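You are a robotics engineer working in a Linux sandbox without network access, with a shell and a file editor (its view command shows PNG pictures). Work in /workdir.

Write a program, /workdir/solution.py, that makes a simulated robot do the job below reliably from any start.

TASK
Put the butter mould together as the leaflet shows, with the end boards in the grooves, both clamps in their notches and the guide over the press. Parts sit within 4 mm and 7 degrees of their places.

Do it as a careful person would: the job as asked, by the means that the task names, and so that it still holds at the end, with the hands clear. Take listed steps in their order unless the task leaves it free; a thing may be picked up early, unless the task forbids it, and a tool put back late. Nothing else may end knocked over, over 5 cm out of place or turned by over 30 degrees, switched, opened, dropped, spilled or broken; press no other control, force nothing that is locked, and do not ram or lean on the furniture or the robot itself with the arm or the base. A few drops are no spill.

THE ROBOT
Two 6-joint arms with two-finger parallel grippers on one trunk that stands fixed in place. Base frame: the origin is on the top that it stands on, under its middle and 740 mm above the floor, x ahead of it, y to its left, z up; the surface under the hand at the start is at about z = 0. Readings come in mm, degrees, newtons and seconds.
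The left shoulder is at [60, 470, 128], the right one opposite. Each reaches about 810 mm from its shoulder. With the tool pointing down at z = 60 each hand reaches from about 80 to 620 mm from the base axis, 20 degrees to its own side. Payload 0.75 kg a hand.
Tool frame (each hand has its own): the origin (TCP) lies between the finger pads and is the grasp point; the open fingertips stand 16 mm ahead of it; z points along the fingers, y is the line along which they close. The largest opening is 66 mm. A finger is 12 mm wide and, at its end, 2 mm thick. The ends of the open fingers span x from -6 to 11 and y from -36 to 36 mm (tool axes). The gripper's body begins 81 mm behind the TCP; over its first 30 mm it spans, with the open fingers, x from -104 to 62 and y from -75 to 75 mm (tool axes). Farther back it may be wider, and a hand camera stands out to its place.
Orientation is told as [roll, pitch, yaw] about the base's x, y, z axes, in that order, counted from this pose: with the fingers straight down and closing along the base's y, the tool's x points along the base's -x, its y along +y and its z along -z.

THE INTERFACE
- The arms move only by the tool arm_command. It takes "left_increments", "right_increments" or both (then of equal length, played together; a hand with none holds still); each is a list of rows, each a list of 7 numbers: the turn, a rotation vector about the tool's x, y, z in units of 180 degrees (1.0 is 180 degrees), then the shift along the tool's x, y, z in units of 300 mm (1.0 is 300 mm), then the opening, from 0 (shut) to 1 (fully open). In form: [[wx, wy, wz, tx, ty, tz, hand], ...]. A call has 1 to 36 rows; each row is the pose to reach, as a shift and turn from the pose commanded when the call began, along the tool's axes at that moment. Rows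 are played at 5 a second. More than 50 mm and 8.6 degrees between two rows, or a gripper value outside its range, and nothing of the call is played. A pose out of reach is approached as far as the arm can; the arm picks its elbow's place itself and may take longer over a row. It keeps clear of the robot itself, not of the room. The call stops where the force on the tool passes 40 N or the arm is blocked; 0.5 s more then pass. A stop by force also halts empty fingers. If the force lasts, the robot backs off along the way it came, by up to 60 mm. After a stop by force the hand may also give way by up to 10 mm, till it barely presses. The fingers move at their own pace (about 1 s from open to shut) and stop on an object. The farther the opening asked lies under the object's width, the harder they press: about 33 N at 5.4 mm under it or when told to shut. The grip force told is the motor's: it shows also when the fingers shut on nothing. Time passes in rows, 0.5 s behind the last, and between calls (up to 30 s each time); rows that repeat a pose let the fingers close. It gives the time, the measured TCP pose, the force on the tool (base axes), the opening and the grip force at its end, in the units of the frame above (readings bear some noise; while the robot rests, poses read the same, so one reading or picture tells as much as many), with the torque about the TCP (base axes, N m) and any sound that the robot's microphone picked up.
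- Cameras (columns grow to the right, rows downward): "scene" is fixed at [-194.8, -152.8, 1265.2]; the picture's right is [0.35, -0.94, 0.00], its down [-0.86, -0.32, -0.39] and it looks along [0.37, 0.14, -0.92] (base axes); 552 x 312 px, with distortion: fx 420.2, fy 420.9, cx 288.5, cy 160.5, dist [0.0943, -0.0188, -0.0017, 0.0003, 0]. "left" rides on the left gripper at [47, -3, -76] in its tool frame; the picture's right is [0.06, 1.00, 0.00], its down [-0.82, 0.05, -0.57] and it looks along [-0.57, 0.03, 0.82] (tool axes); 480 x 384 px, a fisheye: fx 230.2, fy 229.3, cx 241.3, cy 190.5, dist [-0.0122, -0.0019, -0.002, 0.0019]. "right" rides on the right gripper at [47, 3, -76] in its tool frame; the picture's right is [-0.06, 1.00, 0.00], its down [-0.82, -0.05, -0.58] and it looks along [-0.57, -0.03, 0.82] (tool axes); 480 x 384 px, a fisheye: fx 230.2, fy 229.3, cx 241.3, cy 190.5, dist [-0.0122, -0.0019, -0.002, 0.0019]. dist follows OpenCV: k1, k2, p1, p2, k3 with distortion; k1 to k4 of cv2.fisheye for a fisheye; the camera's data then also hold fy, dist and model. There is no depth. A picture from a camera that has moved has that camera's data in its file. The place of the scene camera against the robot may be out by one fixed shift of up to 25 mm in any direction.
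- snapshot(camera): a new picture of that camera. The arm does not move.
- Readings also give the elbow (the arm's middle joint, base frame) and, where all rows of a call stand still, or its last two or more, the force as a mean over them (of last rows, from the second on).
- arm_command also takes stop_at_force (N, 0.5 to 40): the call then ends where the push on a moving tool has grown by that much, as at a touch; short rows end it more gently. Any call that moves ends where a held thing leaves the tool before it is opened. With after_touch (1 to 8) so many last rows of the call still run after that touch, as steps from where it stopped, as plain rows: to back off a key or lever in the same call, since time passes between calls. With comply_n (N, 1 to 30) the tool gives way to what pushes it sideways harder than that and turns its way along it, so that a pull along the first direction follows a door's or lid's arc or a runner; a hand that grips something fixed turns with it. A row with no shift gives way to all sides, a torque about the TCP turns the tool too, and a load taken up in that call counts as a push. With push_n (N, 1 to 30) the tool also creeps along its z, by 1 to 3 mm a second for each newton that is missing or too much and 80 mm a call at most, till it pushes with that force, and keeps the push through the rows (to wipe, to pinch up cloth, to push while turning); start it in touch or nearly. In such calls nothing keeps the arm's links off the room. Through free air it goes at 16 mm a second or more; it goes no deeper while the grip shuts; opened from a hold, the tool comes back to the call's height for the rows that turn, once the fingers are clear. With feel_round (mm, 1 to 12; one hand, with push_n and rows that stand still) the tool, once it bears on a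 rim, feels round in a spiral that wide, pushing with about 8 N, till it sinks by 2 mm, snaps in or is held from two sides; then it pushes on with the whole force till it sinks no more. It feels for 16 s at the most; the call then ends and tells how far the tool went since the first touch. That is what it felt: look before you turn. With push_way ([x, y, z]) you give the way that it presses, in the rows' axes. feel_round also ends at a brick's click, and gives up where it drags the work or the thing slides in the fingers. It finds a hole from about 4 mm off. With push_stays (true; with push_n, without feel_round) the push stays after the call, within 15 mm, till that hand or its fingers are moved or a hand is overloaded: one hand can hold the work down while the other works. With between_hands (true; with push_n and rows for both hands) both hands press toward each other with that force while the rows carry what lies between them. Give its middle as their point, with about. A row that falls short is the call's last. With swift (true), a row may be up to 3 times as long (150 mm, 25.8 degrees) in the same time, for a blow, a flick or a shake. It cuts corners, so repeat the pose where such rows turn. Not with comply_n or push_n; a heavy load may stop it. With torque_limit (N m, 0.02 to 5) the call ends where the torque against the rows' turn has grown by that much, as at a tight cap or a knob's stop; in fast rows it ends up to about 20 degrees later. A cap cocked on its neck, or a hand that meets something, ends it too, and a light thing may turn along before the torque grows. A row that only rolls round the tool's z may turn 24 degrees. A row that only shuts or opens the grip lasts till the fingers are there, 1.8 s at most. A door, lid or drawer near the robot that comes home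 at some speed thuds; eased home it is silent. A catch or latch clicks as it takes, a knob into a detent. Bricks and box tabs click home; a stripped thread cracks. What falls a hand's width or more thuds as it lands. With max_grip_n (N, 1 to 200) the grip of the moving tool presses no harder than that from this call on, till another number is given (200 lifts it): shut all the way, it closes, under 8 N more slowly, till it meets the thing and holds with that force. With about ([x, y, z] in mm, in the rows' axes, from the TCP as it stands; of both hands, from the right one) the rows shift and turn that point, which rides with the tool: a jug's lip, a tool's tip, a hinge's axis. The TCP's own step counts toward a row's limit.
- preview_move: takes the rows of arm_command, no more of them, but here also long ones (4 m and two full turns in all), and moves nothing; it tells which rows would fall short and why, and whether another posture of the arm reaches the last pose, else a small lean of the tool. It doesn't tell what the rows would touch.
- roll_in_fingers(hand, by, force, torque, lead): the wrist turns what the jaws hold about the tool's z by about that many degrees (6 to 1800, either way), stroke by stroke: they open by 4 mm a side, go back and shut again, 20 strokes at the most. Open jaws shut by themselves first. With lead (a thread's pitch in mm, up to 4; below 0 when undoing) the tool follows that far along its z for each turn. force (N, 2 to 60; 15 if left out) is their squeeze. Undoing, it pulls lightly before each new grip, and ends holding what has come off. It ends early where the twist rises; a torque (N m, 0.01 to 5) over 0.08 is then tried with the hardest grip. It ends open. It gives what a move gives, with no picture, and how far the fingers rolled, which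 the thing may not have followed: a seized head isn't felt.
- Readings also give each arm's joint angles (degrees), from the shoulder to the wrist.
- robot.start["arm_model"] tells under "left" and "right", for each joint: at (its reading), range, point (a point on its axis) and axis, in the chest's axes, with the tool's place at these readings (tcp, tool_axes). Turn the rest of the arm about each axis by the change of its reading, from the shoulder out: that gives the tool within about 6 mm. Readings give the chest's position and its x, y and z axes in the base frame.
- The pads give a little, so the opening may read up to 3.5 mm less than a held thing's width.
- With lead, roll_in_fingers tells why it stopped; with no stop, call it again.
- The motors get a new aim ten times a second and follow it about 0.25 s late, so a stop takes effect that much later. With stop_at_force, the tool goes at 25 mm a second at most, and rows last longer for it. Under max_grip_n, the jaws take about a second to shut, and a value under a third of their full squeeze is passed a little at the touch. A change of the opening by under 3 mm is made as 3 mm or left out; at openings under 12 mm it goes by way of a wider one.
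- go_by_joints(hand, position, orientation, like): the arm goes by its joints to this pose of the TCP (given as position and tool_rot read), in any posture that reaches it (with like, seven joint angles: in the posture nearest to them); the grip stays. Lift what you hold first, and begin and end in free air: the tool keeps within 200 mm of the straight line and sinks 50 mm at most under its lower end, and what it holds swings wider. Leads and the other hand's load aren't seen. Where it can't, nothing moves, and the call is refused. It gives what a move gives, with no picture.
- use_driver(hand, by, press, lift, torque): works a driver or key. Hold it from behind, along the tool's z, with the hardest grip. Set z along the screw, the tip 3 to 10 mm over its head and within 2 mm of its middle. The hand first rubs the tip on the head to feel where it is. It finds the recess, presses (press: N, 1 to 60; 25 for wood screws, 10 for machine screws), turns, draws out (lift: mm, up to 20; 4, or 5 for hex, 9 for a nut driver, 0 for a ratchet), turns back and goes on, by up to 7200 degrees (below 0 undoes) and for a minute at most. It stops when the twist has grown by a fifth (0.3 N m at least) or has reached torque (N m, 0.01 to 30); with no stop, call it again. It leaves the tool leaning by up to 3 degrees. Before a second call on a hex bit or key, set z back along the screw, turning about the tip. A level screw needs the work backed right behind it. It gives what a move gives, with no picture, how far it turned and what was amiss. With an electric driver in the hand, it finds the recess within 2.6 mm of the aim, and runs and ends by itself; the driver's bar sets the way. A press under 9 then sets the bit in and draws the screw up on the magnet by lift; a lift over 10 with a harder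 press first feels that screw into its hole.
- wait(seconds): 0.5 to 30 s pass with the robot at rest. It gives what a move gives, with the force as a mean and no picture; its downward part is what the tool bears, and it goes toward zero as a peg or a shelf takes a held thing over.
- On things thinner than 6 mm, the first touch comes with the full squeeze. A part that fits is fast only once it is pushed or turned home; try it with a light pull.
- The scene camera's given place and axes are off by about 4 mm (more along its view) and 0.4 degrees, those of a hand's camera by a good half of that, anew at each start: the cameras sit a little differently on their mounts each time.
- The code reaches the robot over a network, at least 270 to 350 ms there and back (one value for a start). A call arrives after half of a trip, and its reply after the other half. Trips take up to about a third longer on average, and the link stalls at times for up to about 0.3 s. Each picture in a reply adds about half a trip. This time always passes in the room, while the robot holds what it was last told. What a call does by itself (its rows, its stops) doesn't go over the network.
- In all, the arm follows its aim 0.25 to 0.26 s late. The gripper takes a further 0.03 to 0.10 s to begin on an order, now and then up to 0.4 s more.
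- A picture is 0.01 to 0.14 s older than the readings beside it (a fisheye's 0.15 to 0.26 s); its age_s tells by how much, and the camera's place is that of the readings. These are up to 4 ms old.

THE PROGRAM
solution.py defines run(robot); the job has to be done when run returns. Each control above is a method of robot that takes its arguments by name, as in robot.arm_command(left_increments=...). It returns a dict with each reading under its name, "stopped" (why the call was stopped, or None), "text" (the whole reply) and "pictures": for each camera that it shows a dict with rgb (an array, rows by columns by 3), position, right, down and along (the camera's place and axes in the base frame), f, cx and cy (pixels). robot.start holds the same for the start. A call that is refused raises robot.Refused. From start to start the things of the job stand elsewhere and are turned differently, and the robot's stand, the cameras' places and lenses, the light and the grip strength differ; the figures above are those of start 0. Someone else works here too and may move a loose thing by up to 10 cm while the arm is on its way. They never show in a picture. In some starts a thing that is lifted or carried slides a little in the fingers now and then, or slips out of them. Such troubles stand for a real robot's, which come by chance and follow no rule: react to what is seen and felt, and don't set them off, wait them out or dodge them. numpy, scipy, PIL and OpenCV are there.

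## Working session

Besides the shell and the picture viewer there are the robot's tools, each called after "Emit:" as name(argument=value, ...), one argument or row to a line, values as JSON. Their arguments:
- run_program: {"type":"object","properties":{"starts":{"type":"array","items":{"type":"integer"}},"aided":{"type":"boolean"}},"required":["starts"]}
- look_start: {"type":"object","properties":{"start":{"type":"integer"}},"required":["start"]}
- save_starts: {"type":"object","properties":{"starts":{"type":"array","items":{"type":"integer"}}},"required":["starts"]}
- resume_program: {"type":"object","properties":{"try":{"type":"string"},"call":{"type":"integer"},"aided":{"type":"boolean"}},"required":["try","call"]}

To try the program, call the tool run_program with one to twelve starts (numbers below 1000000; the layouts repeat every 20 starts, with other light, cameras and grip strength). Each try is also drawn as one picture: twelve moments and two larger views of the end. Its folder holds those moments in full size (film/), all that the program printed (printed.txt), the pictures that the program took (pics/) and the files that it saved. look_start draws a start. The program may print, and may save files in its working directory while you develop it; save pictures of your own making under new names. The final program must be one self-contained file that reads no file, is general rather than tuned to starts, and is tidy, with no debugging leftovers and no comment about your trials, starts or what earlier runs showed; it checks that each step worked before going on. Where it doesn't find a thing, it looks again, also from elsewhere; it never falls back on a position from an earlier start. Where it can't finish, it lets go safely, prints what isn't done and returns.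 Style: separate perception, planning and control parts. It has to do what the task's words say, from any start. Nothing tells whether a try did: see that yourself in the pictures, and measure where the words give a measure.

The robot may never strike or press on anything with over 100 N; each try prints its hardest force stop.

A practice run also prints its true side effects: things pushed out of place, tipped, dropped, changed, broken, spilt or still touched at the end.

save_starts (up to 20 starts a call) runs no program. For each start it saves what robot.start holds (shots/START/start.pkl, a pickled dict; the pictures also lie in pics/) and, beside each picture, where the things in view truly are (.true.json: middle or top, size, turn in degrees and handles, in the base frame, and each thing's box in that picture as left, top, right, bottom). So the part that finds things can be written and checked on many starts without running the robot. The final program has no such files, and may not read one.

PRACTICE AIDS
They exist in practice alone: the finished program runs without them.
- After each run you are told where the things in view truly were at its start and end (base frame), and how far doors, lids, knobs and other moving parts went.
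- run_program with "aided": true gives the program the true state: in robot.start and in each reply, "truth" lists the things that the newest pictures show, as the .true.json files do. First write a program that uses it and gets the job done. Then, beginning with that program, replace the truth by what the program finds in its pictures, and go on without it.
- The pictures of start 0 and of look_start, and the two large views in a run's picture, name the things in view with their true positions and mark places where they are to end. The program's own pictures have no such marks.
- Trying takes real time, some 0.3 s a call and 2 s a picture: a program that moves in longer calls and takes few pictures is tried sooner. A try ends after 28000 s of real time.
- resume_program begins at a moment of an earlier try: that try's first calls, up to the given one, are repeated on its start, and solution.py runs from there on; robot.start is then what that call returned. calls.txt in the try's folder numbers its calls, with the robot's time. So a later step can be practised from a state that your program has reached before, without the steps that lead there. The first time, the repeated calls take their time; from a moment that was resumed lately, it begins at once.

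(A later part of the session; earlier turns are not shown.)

View /workdir/view/h.png

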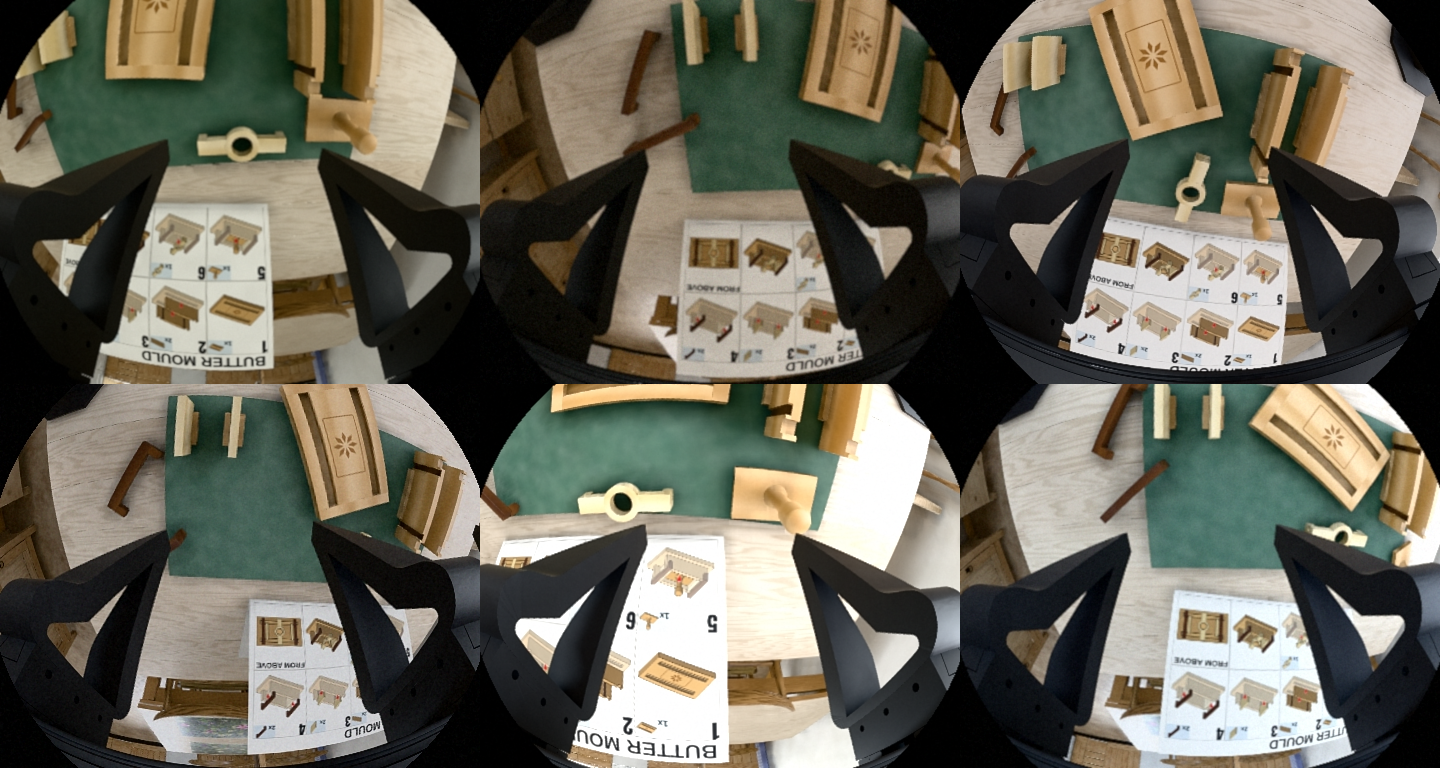

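View /workdir/view/s12.png

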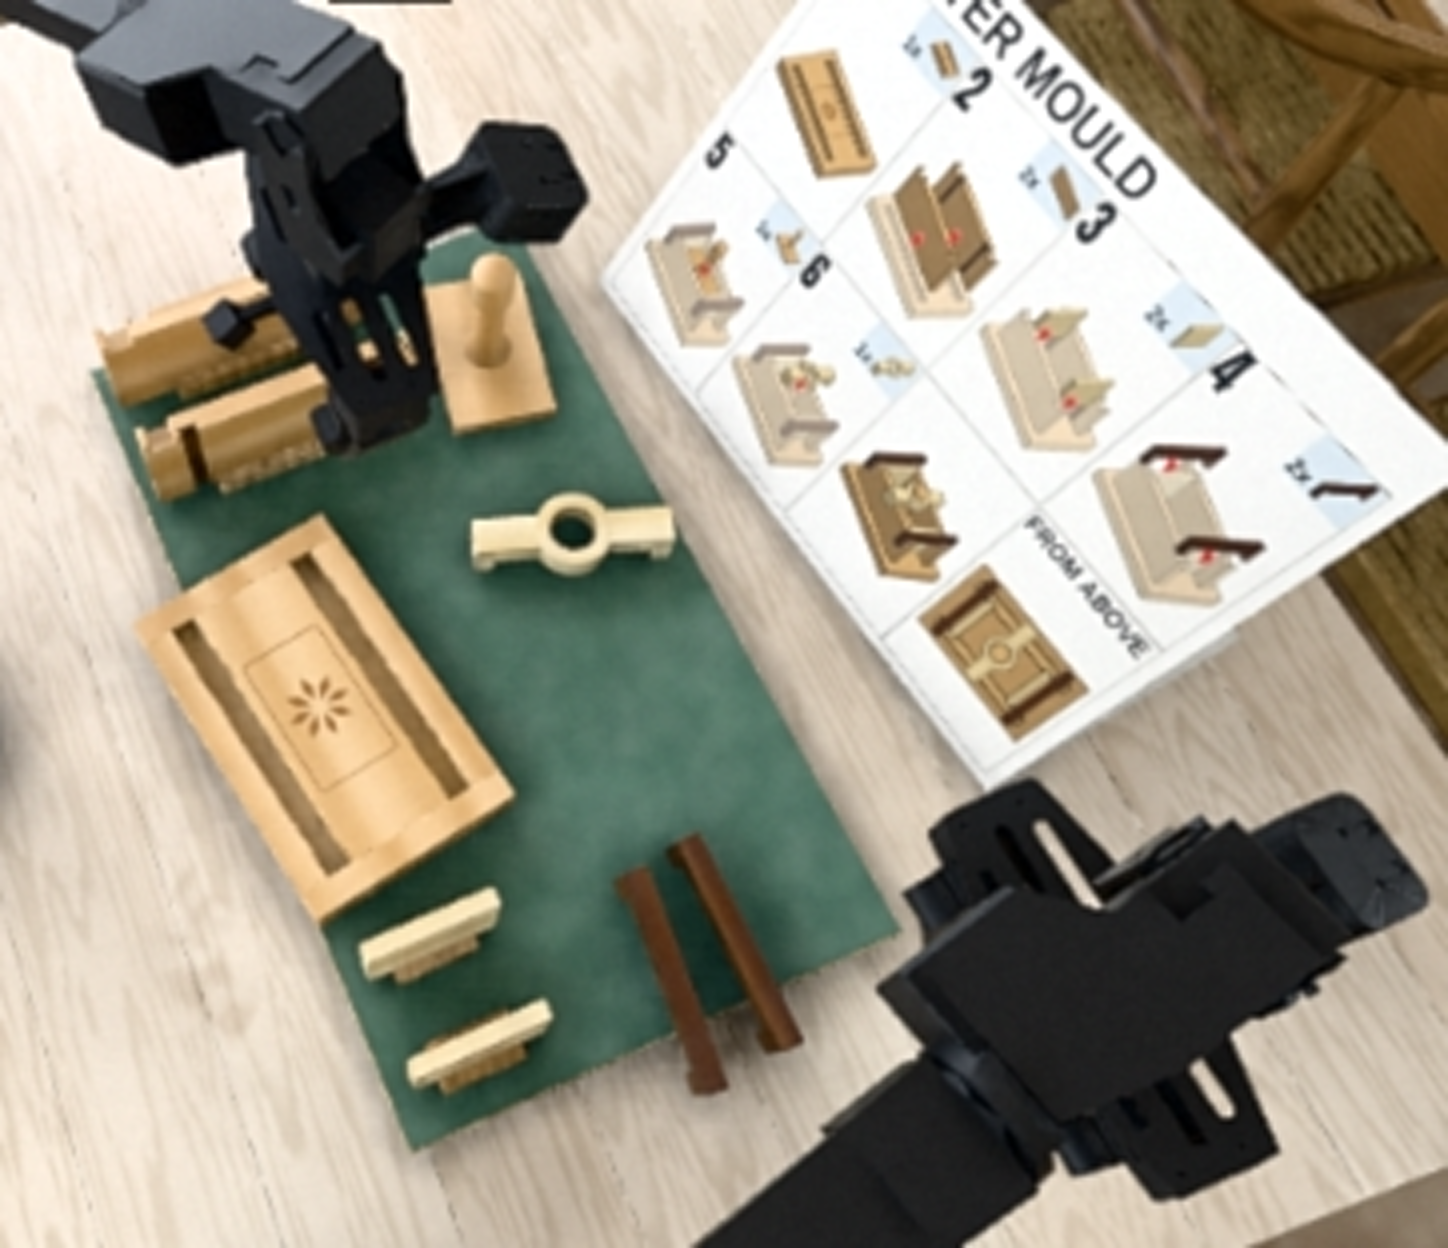

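```bash
mkdir -p /workdir/src; cd /workdir; cat > src/explore_lib.py <<'EOF'
import numpy as np, pickle, time
from scipy.spatial.transform import Rotation as Rot
R0=np.diag([-1.,1.,-1.])
def rpy2R(r): return Rot.from_euler('xyz',r,degrees=True).as_matrix()@R0
def R2rpy(R): return Rot.from_matrix(R@R0.T).as_euler('xyz',degrees=True)
class Arm:
    def __init__(s,robot,side):
        s.robot=robot; s.side=side; s.last=robot.start
        s.p=np.array(robot.start[side+'_position'],float); s.R=rpy2R([0,0,0]); s.g=1.0
    def rows(s,p,R,g,step=40,astep=7,hold=1):
        dp=s.R.T@(np.array(p,float)-s.p); dw=Rot.from_matrix(s.R.T@R).as_rotvec(degrees=True)
        n=max(1,int(np.ceil(max(np.linalg.norm(dp)/step,np.linalg.norm(dw)/astep))))
        r=[list(dw*k/n/180)+list(dp*k/n/300)+[g] for k in range(1,n+1)]
        return r+[r[-1]]*hold
    def move(s,p,rpy,g=None,**kw):
        g=s.g if g is None else g
        R=rpy2R(rpy); rows=s.rows(p,R,g,**{k:kw.pop(k) for k in ('step','astep','hold') if k in kw})
        t=time.time()
        r=s.robot.arm_command(**{s.side+'_increments':[[float(x) for x in q] for q in rows]},**kw)
        s.p=np.array(p,float); s.R=R; s.g=g; s.last=r
        print(s.side,'cmd',np.round(p,1),rpy,'->',r[s.side+'_position'],r[s.side+'_tool_rot'],'F',r[s.side+'_wrist_force'],'t',r['time'],r['stopped'],list(r['pictures']),round(time.time()-t,1))
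        return r
EOF
cat src/explore_lib.py > solution.py; cat >> solution.py <<'EOF'
def run(robot):
    L=Arm(robot,'left'); R=Arm(robot,'right'); log=[]
    r=R.move([300,-330,280],[0,0,0]); print(r['text']); log.append(r)
    print([m for m in dir(robot) if not m.startswith('_')])
    for p,o in [([480,170,220],[0,0,0]),([540,190,230],[0,0,0]),([540,60,230],[0,0,0]),([540,-60,230],[0,0,0]),([500,120,140],[0,0,0]),([500,0,140],[0,0,0]),([500,-60,140],[0,0,0]),
                ([380,60,110],[0,0,0]),([400,60,90],[0,20,0]),([230,-15,150],[0,20,0]),([230,-15,110],[0,20,22]),([290,60,150],[0,0,90]),([290,90,110],[0,0,90]),([290,190,160],[0,25,0]),([370,190,160],[0,25,0])]:
        r=L.move(p,o); log.append(r)
        if 'left' not in r['pictures']: r=robot.snapshot(camera='left'); log.append(r)
    print(r['text'])
    pickle.dump(log,open('log.pkl','wb'))
EOF
```

```text
(no output)
```

Emit:
run_program(
  starts=[10],
  aided=true,
)

```text
start 10: the program ran to its end; ended at 39 s after 31 calls; force stops 0; side effects: none; picture: runs/002_start10/film.png
truly, at the start (base frame, mm): butter mould base middle [233.0, -15.0, 22.0], turned 22.0 degrees; long mould side middle [289.0, 154.0, 48.0], turned 178.0 degrees; mould end board middle [231.0, -179.0, 44.0], turned -92.0 degrees; mould clamp middle [304.0, -335.0, 7.0], turned -135.0 degrees; long mould side middle [292.0, 229.0, 48.0], turned -2.0 degrees; mould end board middle [229.0, -244.0, 44.0], turned -92.0 degrees; mould clamp middle [431.0, -304.0, 25.0], turned -144.0 degrees; butter press middle [455.0, 168.0, 61.0], turned -88.0 degrees; press guide middle [441.0, 56.0, 25.0], turned 78.0 degrees; butter mould board middle [338.0, -13.0, 12.0], turned -92.0 degrees; butter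 mould leaflet middle [650.0, 66.0, 133.0], turned -95.0 degrees
truly, at the end (base frame, mm): butter mould base middle [233.0, -15.0, 22.0], turned 22.0 degrees; long mould side middle [289.0, 154.0, 48.0], turned 178.0 degrees; mould end board middle [231.0, -179.0, 44.0], turned -92.0 degrees; mould clamp middle [304.0, -335.0, 7.0], turned -135.0 degrees; long mould side middle [292.0, 230.0, 48.0], turned -2.0 degrees; mould end board middle [229.0, -244.0, 44.0], turned -92.0 degrees; mould clamp middle [431.0, -304.0, 25.0], turned -144.0 degrees; butter press middle [455.0, 168.0, 61.0], turned -88.0 degrees; press guide middle [441.0, 56.0, 25.0], turned 78.0 degrees; butter mould board middle [338.0, -13.0, 12.0], turned -92.0 degrees
7 None [] 2.0
time: 1.7
left_position: [282.1, 56.6, 266.5]
left_tool_rot: [0.9, 0.6, -0.4]
left_wrist_force: [-3.9, 8.7, -5.8]
left_moment: [-0.2, -0.13, -0.02]
left_grip_width: 66.1
left_gripper_force: 0.1
left_joint angles: [61.7, 27.0, 0.0, 43.9, 0.1, 110.2, 61.3]
left_elbow: [150.0, 303.0, 368.1]
right_position: [301.5, -330.1, 278.3]
right_tool_rot: [-0.4, 0.7, -0.1]
right_wrist_force: [6.5, 4.8, 4.3]
right_moment: [-0.07, 0.02, -0.01]
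right_grip_width: 66.1
right_gripper_force: 0.1
right_joint angles: [30.1, -14.0, 0.0, 95.5, 0.0, 99.4, 30.1]
right_elbow: [47.0, -477.0, 434.2]
right joints allow a turn about the tool's z of: [140.0, -200.0]
chest position: [-0.1, 0.1, 127.9]
chest axes: [[1.0, 0.0, 0.0], [0.0, 1.0, 0.0], [0.0, 0.0, 1.0]]
['Refused', 'start']
left cmd [480 170 220] [0, 0, 0] -> [481.1, 174.7, 224.4] [0.5, 0.7, 0.0] F [-13.4, 8.9, -7.0] t 4.0 None [] 2.7
left cmd [540 190 230] [0, 0, 0] -> [494.0, 176.5, 226.4] [0.5, 0.8, -0.2] F [-4.6, 3.4, -0.4] t 5.6 None [] 1.1
left cmd [540  60 230] [0, 0, 0] -> [494.7, 176.0, 225.0] [0.5, 0.8, -0.2] F [-2.7, 2.2, 0.7] t 7.2 None [] 1.4
left cmd [540 -60 230] [0, 0, 0] -> [493.7, 174.0, 225.7] [0.4, 0.6, -0.4] F [-2.3, 1.5, 0.0] t 8.8 None [] 1.6
left cmd [500 120 140] [0, 0, 0] -> [450.6, 353.2, 124.8] [0.5, 1.7, -0.3] F [9.8, -4.0, 0.3] t 11.8 None [] 3.7
left cmd [500   0 140] [0, 0, 0] -> [450.3, 231.5, 131.8] [0.3, 0.8, -0.7] F [-9.3, 5.8, -2.2] t 14.1 None [] 2.5
left cmd [500 -60 140] [0, 0, 0] -> [449.9, 169.7, 131.1] [0.4, 0.8, -0.6] F [-8.8, 7.3, -2.6] t 16.1 None [] 1.8
left cmd [380  60 110] [0, 0, 0] -> [330.4, 289.5, 101.5] [0.6, 1.2, -0.3] F [6.5, -4.1, -0.4] t 18.7 None [] 2.5
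left cmd [400  60  90] [0, 20, 0] -> [347.4, 291.6, 83.6] [0.3, 20.3, -0.6] F [-5.9, 3.3, -0.8] t 21.0 None [] 2.2
left cmd [230 -15 150] [0, 20, 0] -> [182.6, 215.3, 140.6] [0.5, 20.3, -0.2] F [4.4, -7.1, -0.1] t 23.6 None [] 3.5
left cmd [230 -15 110] [0, 20, 22] -> [178.6, 215.8, 102.0] [0.9, 19.9, 21.2] F [4.3, -5.6, -0.2] t 26.0 None [] 3.0
left cmd [290  60 150] [0, 0, 90] -> [239.1, 291.3, 139.8] [1.0, -0.4, 89.0] F [0.9, -1.4, -3.9] t 29.7 None [] 4.2
left cmd [290  90 110] [0, 0, 90] -> [241.6, 319.8, 105.0] [0.7, -0.1, 89.5] F [5.5, -4.6, 1.0] t 31.8 None [] 2.0
left cmd [290 190 160] [0, 25, 0] -> [239.7, 421.3, 153.2] [-0.3, 25.4, -0.6] F [-6.1, 1.7, -1.7] t 36.2 None [] 4.9
left cmd [370 190 160] [0, 25, 0] -> [325.1, 421.6, 155.1] [-0.4, 25.4, -0.6] F [-6.5, 0.6, -2.1] t 38.2 None [] 1.9
taken
```

```bash
cd /workdir; ls runs/* runs/002_start10/*; head -c 1500 runs/002_start10/printed.txt; cat runs/002_start10/calls.txt | head -12; python3 -c "
import pickle
L=pickle.load(open('runs/002_start10/log.pkl','rb'))
print(L[3]['text']); print(L[3].keys()); print(L[4]['text'][:600]); print(L[4].keys())
print(L[4].get('truth'))
"
```

```text
runs/002_start10/calls.txt
runs/002_start10/film.png
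runs/002_start10/log.pkl
runs/002_start10/printed.txt
runs/002_start10/solution.py

runs/002_start10:
calls.txt
film
film.png
log.pkl
pics
printed.txt
solution.py

runs/002_start10/film:
00_0s.png
01_6s.png
02_6s.png
03_12s.png
04_19s.png
05_19s.png
06_24s.png
07_24s.png
08_30s.png
09_36s.png
10_36s.png
11_39s.png

runs/002_start10/pics:
000_left.json
000_left.png
000_right.json
000_right.png
000_scene.json
000_scene.png
003_left.json
003_left.png
006_left.json
006_left.png
008_left.json
008_left.png
010_left.json
010_left.png
013_left.json
013_left.png
015_left.json
015_left.png
017_left.json
017_left.png
020_left.json
020_left.png
022_left.json
022_left.png
024_left.json
024_left.png
027_left.json
027_left.png
030_left.json
030_left.png
032_left.json
032_left.png
035_left.json
035_left.png
037_left.json
037_left.png
right cmd [ 300 -330  280] [0, 0, 0] -> [301.5, -330.1, 278.3] [-0.4, 0.7, -0.1] F [6.5, 4.8, 4.3] t 1.7 None [] 2.0
time: 1.7
left_position: [282.1, 56.6, 266.5]
left_tool_rot: [0.9, 0.6, -0.4]
left_wrist_force: [-3.9, 8.7, -5.8]
left_moment: [-0.2, -0.13, -0.02]
left_grip_width: 66.1
left_gripper_force: 0.1
left_joint angles: [61.7, 27.0, 0.0, 43.9, 0.1, 110.2, 61.3]
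left_elbow: [150.0, 303.0, 368.1]
right_position: [301.5, -330.1, 278.3]
right_tool_rot: [-0.4, 0.7, -0.1]
right_wrist_force: [6.5, 4.8, 4.3]
right_moment: [-0.07, 0.02, -0.01]
right_grip_width: 66.1
right_gripper_force: 0.1
right_joint angles: [30.1, -14.0, 0.0, 95.5, 0.0, 99.4, 30.1]
right_elbow: [47.0, -477.0, 434.2]
right joints allow a turn about the tool's z of: [140.0, -200.0]
chest position: [-0.1, 0.1, 127.9]
chest axes: [[1.0, 0.0, 0.0], [0.0, 1.0, 0.0], [0.0, 0.0, 1.0]]
['Refused', 'start']
left cmd [480 170 220] [0, 0, 0] -> [481.1, 174.7, 224.4] [0.5, 0.7, 0.0] F [-13.4, 8.9, -7.0] t 4.0 None [] 2.7
left cmd [540 190 230] [0, 0, 0] -> [494.0, 176.5, 226.4] [0.5, 0.8, -0.2] F [-4.6, 3.4, -0.4] t 5.6 None [] 1.1
left cmd [540  60 230] [0, 0, 0] -> [494.7, 176.0, 225.0] [0.5, 0.8, -0.2] F [-2.7, 2.2, 0.7] t 7.2 None [] 1.4
left cmd [540 -60 230] [0, 0, 0] -> [493.7, 174.0, 225.7] [0.4, 0.6, -0.4] F [-2.3, 1.5, 0.0] t 8.8 None [] 1.6
left cmd [500 120 140] [0, 0, 0] -> [450.6, 353.2, 124.8] [0.5, 1.7, -0.3] F [9.8, -4.0, 0.3] t 11.8 None [] 3.7
left cmd [500   0 140] [0, 0, 0] -> [450.3, 231.5, 131.8] 1 1.7 s arm_command
2 4.0 s arm_command
3 4.4 s snapshot
4 5.6 s arm_command
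5 6.0 s snapshot
6 7.2 s arm_command
7 7.6 s snapshot
8 8.8 s arm_command
9 9.2 s snapshot
10 11.8 s arm_command
11 12.2 s snapshot
12 14.1 s arm_command
time: 5.6
left_position: [494.0, 176.5, 226.4]
left_tool_rot: [0.5, 0.8, -0.2]
left_wrist_force: [-4.6, 3.4, -0.4]
left_moment: [-0.02, -0.14, 0.06]
left_grip_width: 66.1
left_gripper_force: 0.1
left_joint angles: [34.1, 47.8, 0.0, 14.2, 0.1, 118.9, 33.8]
left_elbow: [277.2, 323.2, 285.1]
left hand out of reach, approached as far as the arm can: row 1 (row 1: the arm is stretched; short by 17.0 mm and 0.0 degrees)
right_position: [301.1, -330.3, 278.1]
right_tool_rot: [-0.4, 0.7, -0.1]
right_wrist_force: [5.6, 4.9, 3.2]
right_moment: [-0.11, 0.02, -0.04]
right_grip_width: 66.1
right_gripper_force: 0.0
right_joint angles: [30.0, -14.1, 0.0, 95.6, 0.0, 99.4, 30.1]
right_elbow: [46.9, -477.8, 434.2]
left joints allow a turn about the tool's z of: [200.0, -140.0]
chest position: [-0.1, 0.1, 127.9]
chest axes: [[1.0, 0.0, 0.0], [0.0, 1.0, 0.0], [0.0, 0.0, 1.0]]
dict_keys(['stopped', 'text', 'time', 'left_position', 'left_tool_rot', 'left_wrist_force', 'left_moment', 'left_grip_width', 'left_gripper_force', 'left_joint angles', 'left_elbow', 'left hand out of reach, approached as far as the arm can', 'right_position', 'right_tool_rot', 'right_wrist_force', 'right_moment', 'right_grip_width', 'right_gripper_force', 'right_joint angles', 'right_elbow', "left joints allow a turn about the tool's z of", 'chest position', 'chest axes', 'truth', 'pictures'])
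taken
dict_keys(['stopped', 'text', 'taken', 'truth', 'pictures'])
[{'name': 'butter mould base', 'centre': [233.0, -15.0, 22.0], 'size': [216.0, 136.0, 24.0], 'yaw': 22.0, 'tilt': 1, 'foot_top_z': [8.0, 36.0]}, {'name': 'long mould side', 'centre': [289.0, 154.0, 48.0], 'size': [180.0, 14.0, 74.0], 'yaw': 178.0, 'tilt': 0, 'foot_top_z': [11.0, 85.0]}, {'name': 'mould end board', 'centre': [231.0, -179.0, 44.0], 'size': [10.0, 78.0, 65.0], 'yaw': -92.0, 'tilt': 0, 'foot_top_z': [11.0, 76.0]}, {'name': 'mould clamp', 'centre': [304.0, -335.0, 7.0], 'size': [14.0, 126.0, 38.0], 'yaw': -135.0, 'tilt': 90, 'foot_top_z': [0.0, 14.0]}, {'name': 'long mould side', 'centre': [292.0, 229.0, 48.0], 'size': [180.0, 14.0, 74.0], 'yaw': -2.0, 'tilt': 0, 'foot_top_z': [11.0, 85.0]}, {'name': 'mould end board', 'centre': [229.0, -244.0, 44.0], 'size': [10.0, 78.0, 65.0], 'yaw': -92.0, 'tilt': 0, 'foot_top_z': [11.0, 76.0]}, {'name': 'mould clamp', 'centre': [431.0, -304.0, 25.0], 'size': [14.0, 126.0, 38.0], 'yaw': -144.0, 'tilt': 5, 'foot_top_z': [0.0, 50.0]}, {'name': 'butter press', 'centre': [455.0, 168.0, 61.0], 'size': [108.0, 68.0, 100.0], 'yaw': -88.0, 'tilt': 0, 'foot_top_z': [11.0, 111.0]}, {'name': 'press guide', 'centre': [441.0, 56.0, 25.0], 'size': [48.0, 124.0, 28.0], 'yaw': 78.0, 'tilt': 0, 'foot_top_z': [11.0, 39.0]}, {'name': 'butter mould leaflet', 'centre': [650.0, 66.0, 133.0], 'size': [420.0, 193.0, 265.0], 'yaw': -95.0, 'tilt': 0, 'foot_top_z': [0.0, 265.0]}, {'name': 'butter mould board', 'centre': [338.0, -13.0, 12.0], 'size': [540.0, 310.0, 23.0], 'yaw': -92.0, 'tilt': 0, 'foot_top_z': [0.0, 23.0]}]
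```

View /workdir/runs/002_start10/film.png

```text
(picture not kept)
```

```bash
cd /workdir; cat > src/kin0.py <<'EOF'
import numpy as np, pickle
from scipy.spatial.transform import Rotation as Rot
def fk(m,q,chest=np.array([0,0,128.])):
    p=np.array(m['tcp'],float); R=np.array(m['tool_axes']).T
    for i in range(6,-1,-1):
        a=np.array(m['axis'][i]);
        if not a.any(): continue
        Q=Rot.from_rotvec(a/np.linalg.norm(a)*np.radians(q[i]-m['at'][i])).as_matrix(); o=np.array(m['point'][i])
        p=Q@(p-o)+o; R=Q@R
    return p+chest,R
if __name__=='__main__':
    d=pickle.load(open('shots/10/start.pkl','rb'))
    L=pickle.load(open('runs/002_start10/log.pkl','rb'))
    for r in L:
        if 'left_position' in r:
            p,R=fk(d['arm_model']['left'],r['left_joint angles'])
            print(r['left_joint angles'],np.round(p-r['left_position'],1))
    for s in ('left','right'):
        m=d['arm_model'][s]
        p,R=fk(m,[0]*7); print(s,p,np.round(R,3))
        # joint points at zero
        for k in range(7):
            mm=dict(m); 
            pt=np.array(m['point'][k]); ax=np.array(m['axis'][k])
            for i in range(k-1,-1,-1):
                a=np.array(m['axis'][i])
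                if not a.any(): continue
                Q=Rot.from_rotvec(a/np.linalg.norm(a)*np.radians(-m['at'][i])).as_matrix(); o=np.array(m['point'][i])
                pt=Q@(pt-o)+o; ax=Q@ax
            print(k,np.round(pt,1),np.round(ax,3))
EOF
python3 src/kin0.py; python3 - <<'EOF'
import cv2,numpy as np
ims=[cv2.imread(f'/workdir/runs/002_start10/pics/{i:03d}_left.png') for i in (3,15,17,22,24,30)]
cv2.imwrite('/workdir/view/h.png',np.vstack([np.hstack(ims[:3]),np.hstack(ims[3:])]))
EOF
```

```text
[61.7, 27.0, 0.0, 43.9, 0.1, 110.2, 61.3] [-0.   0.3  0.3]
[35.0, 38.9, 0.0, 31.7, 0.1, 110.3, 35.0] [ 0.3 -0.2 -0.3]
[34.1, 47.8, 0.0, 14.2, 0.1, 118.9, 33.8] [-0.2 -0.6  0.2]
[34.0, 48.6, 0.0, 12.9, 0.1, 119.4, 33.8] [0.4 0.2 0.2]
[34.3, 48.9, 0.0, 12.2, 0.1, 119.7, 33.9] [-0.  -0.2 -0. ]
[16.6, 13.0, 0.0, 92.9, 0.1, 75.9, 16.3] [ 0.2 -0.1  0.3]
[31.4, 21.5, 0.0, 78.9, 0.2, 80.5, 30.6] [-0.3 -0.4 -0.4]
[37.5, 28.9, 0.0, 67.1, 0.2, 84.9, 36.8] [ 0.3 -0.  -0.3]
[33.6, -0.3, 0.0, 115.4, 0.2, 66.3, 33.2] [-0.2  0.2 -0.2]
[26.8, 14.1, 0.0, 102.3, 8.7, 82.2, 23.5] [-0.1 -0.3  0.1]
[53.2, -4.0, 0.0, 114.2, 15.9, 83.0, 49.1] [-0.1  0.3 -0.2]
[51.7, -5.2, 0.0, 123.6, 20.1, 69.8, 64.4] [ 0.1  0.1 -0.3]
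[44.6, -16.6, 0.0, 124.7, 0.5, 72.9, 133.4] [-0.1 -0.1 -0.2]
[39.3, -17.6, 0.0, 132.7, 0.4, 65.5, 128.6] [-0.   0.1 -0.1]
[10.4, -13.6, 0.0, 123.1, 4.5, 95.6, 9.3] [ 0.1 -0.2 -0.1]
[7.8, 1.6, 0.0, 106.0, 3.5, 97.6, 6.9] [-0.2 -0.1 -0. ]
left [119.47428346 469.94949285 927.80208417] [[ 1.     0.001 -0.001]
 [-0.001  1.     0.   ]
 [ 0.001 -0.     1.   ]]
0 [ 60. 470. -48.] [ 0.  0. -1.]
1 [ 60. 470.   0.] [0. 1. 0.]
2 [ 60. 470.   0.] [0. 0. 0.]
3 [119.5 470.  300. ] [0. 1. 0.]
4 [119.5 470.  500. ] [-0.  0. -1.]
5 [119.5 470.  600.1] [ 0.  1. -0.]
6 [119.6 470.  704.9] [-0. -0. -1.]
right [ 119.42399719 -470.03469143  927.71219033] [[ 1.    -0.001 -0.001]
 [ 0.001  1.    -0.   ]
 [ 0.001  0.     1.   ]]
0 [  60. -470.  -48.] [0. 0. 1.]
1 [  60. -470.   -0.] [-0.  1.  0.]
2 [  60. -470.   -0.] [0. 0. 0.]
3 [ 119.5 -470.   300. ] [-0.  1. -0.]
4 [ 119.5 -470.   500. ] [-0. -0.  1.]
5 [ 119.5 -470.   600. ] [-0.  1.  0.]
6 [ 119.5 -470.   704.7] [ 0. -0.  1.]
```

View /workdir/view/h.png

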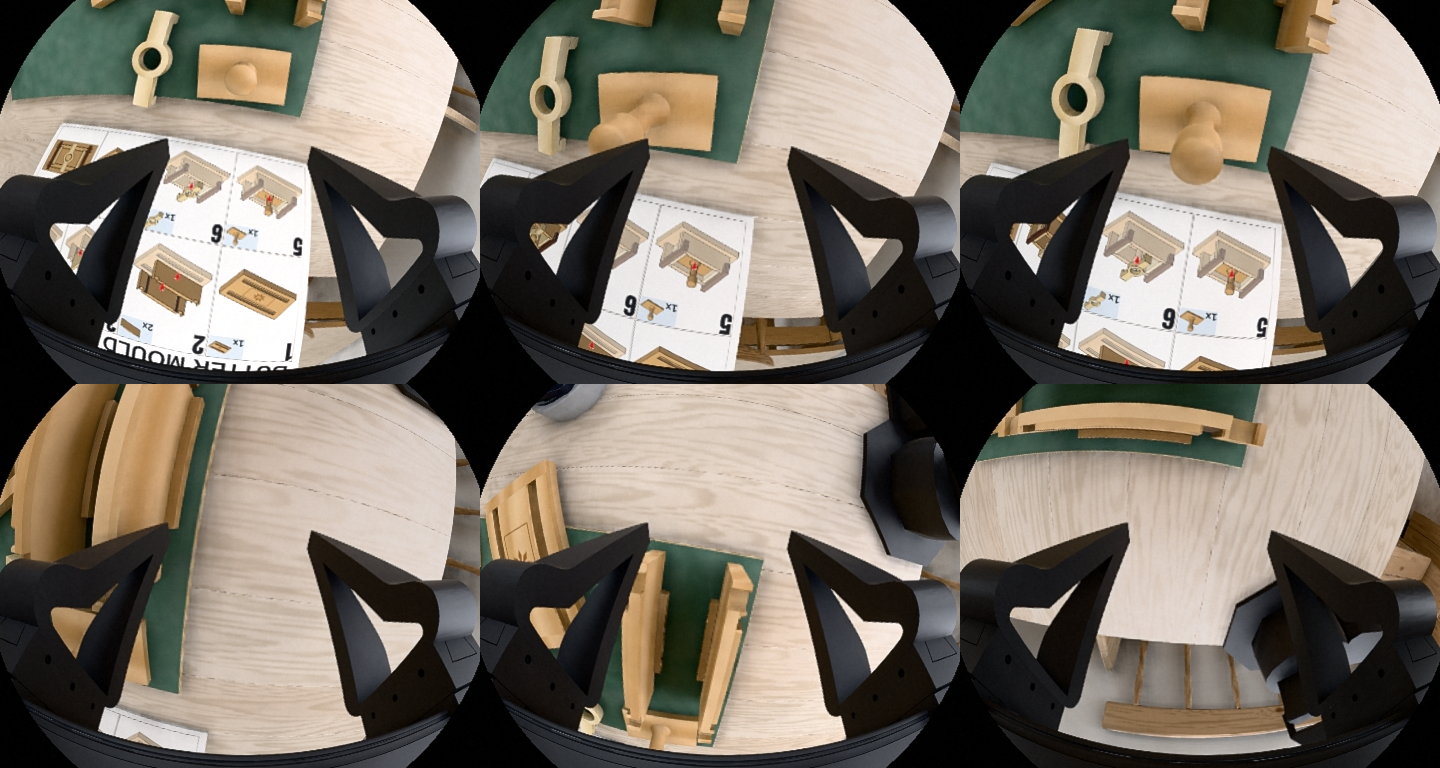

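```bash
cd /workdir; cat > src/explore_lib.py <<'EOF'
import numpy as np, pickle, time
from scipy.spatial.transform import Rotation as Rot
R0=np.diag([-1.,1.,-1.])
def rpy2R(r): return Rot.from_euler('xyz',r,degrees=True).as_matrix()@R0
def R2rpy(R): return Rot.from_matrix(R@R0.T).as_euler('xyz',degrees=True)
def Rz(a): return Rot.from_euler('z',a,degrees=True).as_matrix()
def Ry(a): return Rot.from_euler('y',a,degrees=True).as_matrix()
def Rx(a): return Rot.from_euler('x',a,degrees=True).as_matrix()
def ik(side,p,R):
    s=-1 if side=='left' else 1
    W=np.array(p,float)-199.8*R[:,2]-np.array([60,-s*470,128])
    th=np.degrees(np.arctan2(W[1],W[0])); r=np.hypot(W[0],W[1]); d=np.hypot(r,W[2])
    L1,L2,a0=305.84,300.,11.22
    c=(d*d-L1*L1-L2*L2)/(2*L1*L2)
    if abs(c)>1: return None
    g=np.arccos(c)
    q2=np.degrees(np.arctan2(r,W[2])-np.arctan2(L2*np.sin(g),L1+L2*np.cos(g)))-a0
    q4=np.degrees(g)+a0
    M=(Rz(th)@Ry(q2+q4)).T@R
    b=np.degrees(np.arccos(np.clip(M[2,2],-1,1))); a=np.degrees(np.arctan2(M[1,2],M[0,2])); cc=np.degrees(np.arctan2(M[2,1],-M[2,0]))
    return np.array([s*th,q2,0,q4,s*a,b,s*cc])
def ok(q): return q is not None and q[3]>24 and q[5]<122 and abs(q[6])<168 and -100<q[1]<67
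class Arm:
    def __init__(s,robot,side):
        s.robot=robot; s.side=side; s.last=robot.start
        s.p=np.array(robot.start[side+'_position'],float); s.R=rpy2R([0,0,0]); s.g=1.0
    def rows(s,p,R,g,step=40,astep=7,hold=1):
        dp=s.R.T@(np.array(p,float)-s.p); dw=Rot.from_matrix(s.R.T@R).as_rotvec(degrees=True)
        n=max(1,int(np.ceil(max(np.linalg.norm(dp)/step,np.linalg.norm(dw)/astep))))
        r=[list(dw*k/n/180)+list(dp*k/n/300)+[g] for k in range(1,n+1)]
        return r+[r[-1]]*hold
    def move(s,p,R,g=None,**kw):
        g=s.g if g is None else g
        if np.ndim(R)==1: R=rpy2R(R)
        if not ok(ik(s.side,p,R)):
            print('SKIP',p,np.round(R2rpy(R))); return None
        rows=s.rows(p,R,g,**{k:kw.pop(k) for k in ('step','astep','hold') if k in kw})
        r=s.robot.arm_command(**{s.side+'_increments':[[float(x) for x in q] for q in rows]},**kw)
        s.p=np.array(p,float); s.R=R; s.g=g; s.last=r
        r['cmd']=(s.side,s.p.copy(),R.copy())
        if 'out of reach' in r['text']: print('SHORT',p)
        if r['stopped']: print('STOP',r['stopped'])
        return r
def tool(yaw,pitch=0,roll=0): return Rz(yaw)@Ry(pitch)@Rx(roll)@R0
def aim(target,R,dist,ang=12):
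    """TCP so that target lies dist from camera, ang deg off tool z toward -x"""
    v=np.array([-np.sin(np.radians(ang)),0,np.cos(np.radians(ang))])
    return np.array(target,float)-R@(np.array([47,0,-76.])+dist*v)
EOF
cat src/explore_lib.py > solution.py; cat >> solution.py <<'EOF'
VIEWS={'left':[
 # leaflet
 ((670,215,170),(-10,-28),190,25),((670,115,170),(-20,-28),190,25),((600,215,70),(-10,-20),170,25),((595,115,70),(-20,-25),170,25),
 # press / guide
 ((455,168,50),(0,0),190,15),((455,168,50),(-45,-25),200,25),((455,168,50),(-90,-30),200,25),((441,56,25),(-20,-25),170,20),((441,56,25),(-100,-25),170,20),((441,56,25),(-45,0),170,15),
 # sides
 ((290,192,50),(0,0),230,10),((350,192,60),(0,0),170,12),((230,192,60),(0,0),170,12),((290,229,50),(-90,-25),190,25),((360,229,60),(-90,-30),160,25),((220,229,60),(-90,-30),160,25),((290,154,50),(-90,0),190,15),
 ((220,192,60),(0,-35),190,25),((290,154,50),(70,-10),190,25),((360,154,60),(70,-5),160,25),
 # base
 ((233,-15,35),(-68,-10),220,12),((233,-15,35),(-68,-10),160,12),((233,-15,35),(22,0),220,10),((160,-20,35),(22,-5),150,15),((290,50,35),(22,0),150,12),((290,50,35),(-68,-20),150,20),
 ],
 'right':[
 ((304,-335,7),(0,0),180,5),((304,-335,7),(45,0),150,5),((304,-335,7),(-45,10),150,12),((431,-304,25),(36,-25),170,22),((431,-304,25),(-54,0),170,15),
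 ((230,-210,45),(0,0),190,10),((230,-244,45),(88,-30),170,25),((230,-210,45),(0,-30),180,25),((230,-210,45),(45,-20),180,20),
 ((233,-15,35),(112,-10),200,12),((233,-15,35),(22,0),200,10),((290,-40,35),(112,-25),150,20),
 ((660,10,170),(20,-30),190,25),((650,-90,170),(20,-30),190,25),((590,15,70),(20,-28),160,25),((580,-85,70),(20,-25),160,25)]}
def run(robot):
    A={s:Arm(robot,s) for s in ('left','right')}; log=[]
    log.append(A['right'].move([250,-380,240],[0,0,0]))
    for s in ('left','right'):
        a=A[s]
        for t,(yaw,pitch),d,ang in VIEWS[s]:
            R=tool(yaw,pitch); p=aim(t,R,d,ang)
            if not ok(ik(s,p,R)): print('skip',t,yaw,pitch); continue
            a.move([a.p[0]-10,a.p[1],max(a.p[2],165)],a.R)
            a.move([p[0]-10,p[1],max(p[2],165)],R)
            r=a.move(p,R); log.append(r); log.append(robot.snapshot(camera=s))
            print(t,yaw,pitch,np.round(p),np.round(np.array(r[s+'_position'])-p,1))
        a.move([a.p[0]-30,a.p[1],max(a.p[2],165)],a.R)
        a.move([250,380 if s=='left' else -380,240],[0,0,0])
    log.append(robot.snapshot(camera='scene'))
    pickle.dump(log,open('log.pkl','wb'))
EOF
python3 - <<'EOF'
exec(open('/workdir/solution.py').read())
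print(ik('left',[347.4, 291.6, 83.6],rpy2R([0.3,20.3,-0.6])))
for s in VIEWS:
    for t,(yaw,pitch),d,ang in VIEWS[s]:
        R=tool(yaw,pitch); p=aim(t,R,d,ang); q=ik(s,p,R)
        print(s,t,np.round(p),ok(q),None if q is None else np.round(q))
EOF
```

```text
[ 26.79856595  14.12510736   0.         102.27988817   8.61896975
  82.17192448  23.57002828]
left (670, 215, 170) [597. 228. 239.] True [27. 31.  0. 48. -8. 75. 17.]
left (670, 115, 170) [600. 141. 239.] False None
left (600, 215, 70) [551. 224. 135.] True [29. 27.  0. 72. -7. 62. 21.]
left (595, 115, 70) [543. 134. 130.] True [37. 32.  0. 65. -8. 59. 20.]
left (455, 168, 50) [453. 168. 158.] True [38. 29.  0. 63. -0. 89. 38.]
left (455, 168, 50) [399. 224. 130.] True [ 34.   0.   0. 113.   7.  43. -15.]
left (455, 168, 50) [455. 253. 122.] True [ 16.  14.   0.  97.  32.  64. -87.]
left (441, 56, 25) [398.  72.  96.] True [ 55.  23.   0.  88. -18.  50.  44.]
left (441, 56, 25) [449. 101.  96.] True [ 35.  31.   0.  74.  25.  66. -73.]
left (441, 56, 25) [443.  54. 113.] True [47. 50.  0. 33. -0. 97.  2.]
left (290, 192, 50) [297. 192. 201.] True [50.  1.  0. 94. -0. 85. 50.]
left (350, 192, 60) [362. 192. 150.] True [43. 11.  0. 91. -0. 78. 43.]
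left (230, 192, 60) [242. 192. 150.] True [ 57.  -3.   0. 109.  -0.  74.  57.]
left (290, 229, 50) [290. 300. 123.] True [ 20. -16.   0. 131.  28.  59. -83.]
left (360, 229, 60) [360. 281. 109.] True [ 16.  -2.   0. 121.  35.  57. -92.]
left (220, 229, 60) [220. 281. 109.] True [ 29. -27.   0. 145.  34.  52. -80.]
left (290, 154, 50) [290. 156. 158.] True [ 54.   7.   0.  95.  -0.  78. -36.]
left (220, 192, 60) [138. 192. 120.] True [ 98.  -7.   0. 127. -37.  70. 114.]
left (290, 154, 50) [273. 107. 139.] True [ 63.  18.   0.  83.  -7.  86. 134.]
left (360, 154, 60) [351. 129. 127.] True [ 51.  21.   0.  81.  -4.  81. 122.]
left (233, -15, 35) [224.   6. 172.] True [71. 20.  0. 74. -0. 76.  3.]
left (233, -15, 35) [233. -15. 117.] True [71. 26.  0. 75. -0. 69.  3.]
left (233, -15, 35) [241. -12. 176.] True [69. 34.  0. 50. -0. 96. 91.]
left (160, -20, 35) [162. -19. 104.] True [ 80.  31.   0.  68.  -5.  82. 103.]
left (290, 50, 35) [305.  56. 106.] True [59. 27.  0. 76. -0. 78. 81.]
left (290, 50, 35) [280.  74.  95.] True [ 60.  11.   0. 105.   4.  45. -11.]
right (304, -335, 7) [ 335. -335.  110.] True [ 26.  -5.   0. 119.   0.  66.  26.]
right (304, -335, 7) [ 328. -311.   80.] True [ 31.  -2.   0. 121.   0.  60. -14.]
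right (304, -335, 7) [ 324. -355.   74.] True [ 17.  -2.   0. 124.  10.  63.  58.]
right (431, -304, 25) [ 391. -333.   92.] True [ 18.  -7.   0. 129.  13.  35. -27.]
right (431, -304, 25) [ 433. -306.  113.] True [24. 12.  0. 96.  0. 71. 78.]
right (230, -210, 45) [ 244. -210.  156.] True [ 55.  -6.   0. 111.   0.  75.  55.]
right (230, -244, 45) [ 228. -305.  100.] True [ 22. -27.   0. 147.  35.  53. -86.]
right (230, -210, 45) [ 161. -210.  106.] True [ 90. -11.   0. 132. -34.  63. 107.]
right (230, -210, 45) [ 198. -242.  128.] True [ 64. -26.   0. 137.  -8.  50.  23.]
right (233, -15, 35) [239. -29. 154.] True [ 65.  19.   0.  79.   8.  75. -49.]
right (233, -15, 35) [244. -10. 156.] True [68. 28.  0. 63.  0. 89. 46.]
right (290, -40, 35) [302. -69.  92.] True [ 50.  18.   0.  96.  27.  57. -75.]
right (660, 10, 170) [588. -16. 237.] False None
right (650, -90, 170) [ 578. -116.  237.] True [37. 44.  0. 26. -9. 82. 16.]
right (590, 15, 70) [542.  -2. 121.] False None
right (580, -85, 70) [ 535. -101.  124.] True [ 41.  36.   0.  60. -10.  61.  24.]
```

Emit:
run_program(
  starts=[10],
)

```text
start 10: the program ran to its end; ended at 248 s after 160 calls; force stops 0; side effects: none; picture: runs/003_start10/film.png
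truly, at the start (base frame, mm): butter mould base middle [233.0, -15.0, 22.0], turned 22.0 degrees; long mould side middle [289.0, 154.0, 48.0], turned 178.0 degrees; mould end board middle [231.0, -179.0, 44.0], turned -92.0 degrees; mould clamp middle [304.0, -335.0, 7.0], turned -135.0 degrees; long mould side middle [292.0, 229.0, 48.0], turned -2.0 degrees; mould end board middle [229.0, -244.0, 44.0], turned -92.0 degrees; mould clamp middle [431.0, -304.0, 25.0], turned -144.0 degrees; butter press middle [455.0, 168.0, 61.0], turned -88.0 degrees; press guide middle [441.0, 56.0, 25.0], turned 78.0 degrees; butter mould board middle [338.0, -13.0, 12.0], turned -92.0 degrees; butter mould leaflet middle [650.0, 66.0, 133.0], turned -95.0 degrees
truly, at the end (base frame, mm): butter mould base middle [233.0, -15.0, 22.0], turned 22.0 degrees; long mould side middle [289.0, 154.0, 48.0], turned 178.0 degrees; mould end board middle [231.0, -179.0, 44.0], turned -92.0 degrees; mould clamp middle [304.0, -335.0, 7.0], turned -135.0 degrees; long mould side middle [292.0, 229.0, 48.0], turned -2.0 degrees; mould end board middle [229.0, -244.0, 44.0], turned -92.0 degrees; mould clamp middle [431.0, -304.0, 25.0], turned -144.0 degrees; butter press middle [455.0, 168.0, 61.0], turned -88.0 degrees; press guide middle [441.0, 56.0, 25.0], turned 78.0 degrees; butter mould board middle [338.0, -13.0, 12.0], turned -92.0 degrees
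(670, 215, 170) -10 -28 [597. 228. 239.] [-2.6 -2.6 -1.4]
skip (670, 115, 170) -20 -28
(600, 215, 70) -10 -20 [551. 224. 135.] [-1.3 -1.   2.4]
(595, 115, 70) -20 -25 [543. 134. 130.] [-4.2 -0.9  2. ]
(455, 168, 50) 0 0 [453. 168. 158.] [-2.8  0.7  2. ]
(455, 168, 50) -45 -25 [399. 224. 130.] [-0.6  1.8  6.5]
(455, 168, 50) -90 -30 [455. 253. 122.] [-1.1 -0.4  7.5]
(441, 56, 25) -20 -25 [398.  72.  96.] [-2.6 -1.   6.2]
(441, 56, 25) -100 -25 [449. 101.  96.] [-2.3 -0.2  2.8]
SKIP [np.float64(433.12185939409045), np.float64(53.87814060590955), 165] [  0.   0. -45.]
(441, 56, 25) -45 0 [443.  54. 113.] [-0.4  1.6  0.4]
SKIP [np.float64(433.12185939409045), np.float64(53.87814060590955), 165] [  0.   0. -45.]
(290, 192, 50) 0 0 [297. 192. 201.] [-1.6  1.6  1.6]
(350, 192, 60) 0 0 [362. 192. 150.] [-2.8  0.5  2.6]
(230, 192, 60) 0 0 [242. 192. 150.] [ 0.1 -1.2  7.7]
(290, 229, 50) -90 -25 [290. 300. 123.] [-0.4  1.   7.5]
(360, 229, 60) -90 -30 [360. 281. 109.] [-1.5 -0.2  7.9]
(220, 229, 60) -90 -30 [220. 281. 109.] [1.2 2.  3.4]
(290, 154, 50) -90 0 [290. 156. 158.] [-4.5  1.3  3.2]
(220, 192, 60) 0 -35 [138. 192. 120.] [-0.   2.4  8. ]
(290, 154, 50) 70 -10 [273. 107. 139.] [-2.5 -0.7  6.8]
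(360, 154, 60) 70 -5 [351. 129. 127.] [-4.2  0.9  3.6]
(233, -15, 35) -68 -10 [224.   6. 172.] [-1.5  3.1  1.1]
(233, -15, 35) -68 -10 [233. -15. 117.] [-2.2  1.9  7.5]
(233, -15, 35) 22 0 [241. -12. 176.] [-1.5  1.8  0.9]
(160, -20, 35) 22 -5 [162. -19. 104.] [-4.3  2.4  4.4]
(290, 50, 35) 22 0 [305.  56. 106.] [0.6 1.2 5.4]
(290, 50, 35) -68 -20 [280.  74.  95.] [-3.3  1.6  4.7]
(304, -335, 7) 0 0 [ 335. -335.  110.] [-1.4  1.4  5.3]
(304, -335, 7) 45 0 [ 328. -311.   80.] [-2.7  1.8  4.1]
(304, -335, 7) -45 10 [ 324. -355.   74.] [-0.8  1.   6.9]
(431, -304, 25) 36 -25 [ 391. -333.   92.] [-1.1 -0.5  6.3]
(431, -304, 25) -54 0 [ 433. -306.  113.] [-0.7 -0.8  5.2]
(230, -210, 45) 0 0 [ 244. -210.  156.] [-0.5  1.7  6.1]
(230, -244, 45) 88 -30 [ 228. -305.  100.] [-4.1 -1.5  5.3]
(230, -210, 45) 0 -30 [ 161. -210.  106.] [-2.4  1.7  4.2]
(230, -210, 45) 45 -20 [ 198. -242.  128.] [ 0.  -2.1  6.3]
(233, -15, 35) 112 -10 [239. -29. 154.] [-0.7 -0.2  2. ]
(233, -15, 35) 22 0 [244. -10. 156.] [-0.9 -2.7 -0.4]
(290, -40, 35) 112 -25 [302. -69.  92.] [-3.7 -2.   5.2]
skip (660, 10, 170) 20 -30
(650, -90, 170) 20 -30 [ 578. -116.  237.] [-0.5  0.1 -5.4]
skip (590, 15, 70) 20 -28
(580, -85, 70) 20 -25 [ 535. -101.  124.] [-0.9  1.4  2.9]
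```

```bash
cd /workdir; cat > src/viewer.py <<'EOF'
import cv2, numpy as np, pickle
def fish_proj(P,c):
    r=np.hypot(P[...,0],P[...,1])+1e-12; th=np.arctan2(r,P[...,2]); k=c['dist']
    d=th*(1+k[0]*th**2+k[1]*th**4+k[2]*th**6+k[3]*th**8)
    return np.stack([c['cx']+c['f']*d*P[...,0]/r,c['cy']+c['fy']*d*P[...,1]/r],-1)
def virt(c,px,f=600,W=700,H=520,flip=True,img=None):
    """pinhole view aimed at pixel px"""
    x=(px[0]-c['cx'])/c['f']; y=(px[1]-c['cy'])/c['fy']; th=np.hypot(x,y)+1e-9
    z=np.array([np.sin(th)*x/th,np.sin(th)*y/th,np.cos(th)])
    xa=np.array([1.,0,0]); xa-=z*(xa@z); xa/=np.linalg.norm(xa); ya=np.cross(z,xa)
    if flip: xa=-xa; ya=-ya
    u,v=np.meshgrid(np.arange(W)-W/2,np.arange(H)-H/2)
    P=u[...,None]*xa+v[...,None]*ya+f*z
    m=fish_proj(P,c).astype(np.float32)
    return cv2.remap(c['rgb'][...,::-1].copy() if img is None else img,m[...,0],m[...,1],cv2.INTER_CUBIC)
def pics(path):
    L=pickle.load(open(path,'rb')); out=[]; last=None
    for r in L:
        if r is None: continue
        if 'left_position' in r: last=r
        for k,p in r['pictures'].items():
            p=dict(p); p['name']=k; p['read']=last; out.append(p)
    return out
def grid(ims,n):
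    while len(ims)%n: ims=ims+[np.zeros_like(ims[0])]
    return np.vstack([np.hstack(ims[i:i+n]) for i in range(0,len(ims),n)])
def lab(im,t):
    im=im.copy(); cv2.putText(im,str(t),(5,22),0,0.7,(0,0,255),2); return im
EOF
python3 - <<'EOF'
import sys; sys.path.insert(0,'src')
from viewer import *
P=pics('runs/003_start10/log.pkl'); print(len(P))
cv2.imwrite('view/a.png',grid([lab(virt(P[i],(240,150),f=620,W=760,H=620),i) for i in (0,1,2,37,38)]+[lab(virt(P[38],(240,260),f=620,W=760,H=620),38)],2)[:1240])
cv2.imwrite('view/b.png',grid([lab(virt(P[i],(240,110),f=480,W=560,H=440),i) for i in range(3,12)],3))
cv2.imwrite('view/c.png',grid([lab(virt(P[i],(240,125),f=520,W=760,H=480),i) for i in range(12,18)],2))
EOF
```

```text
40
```

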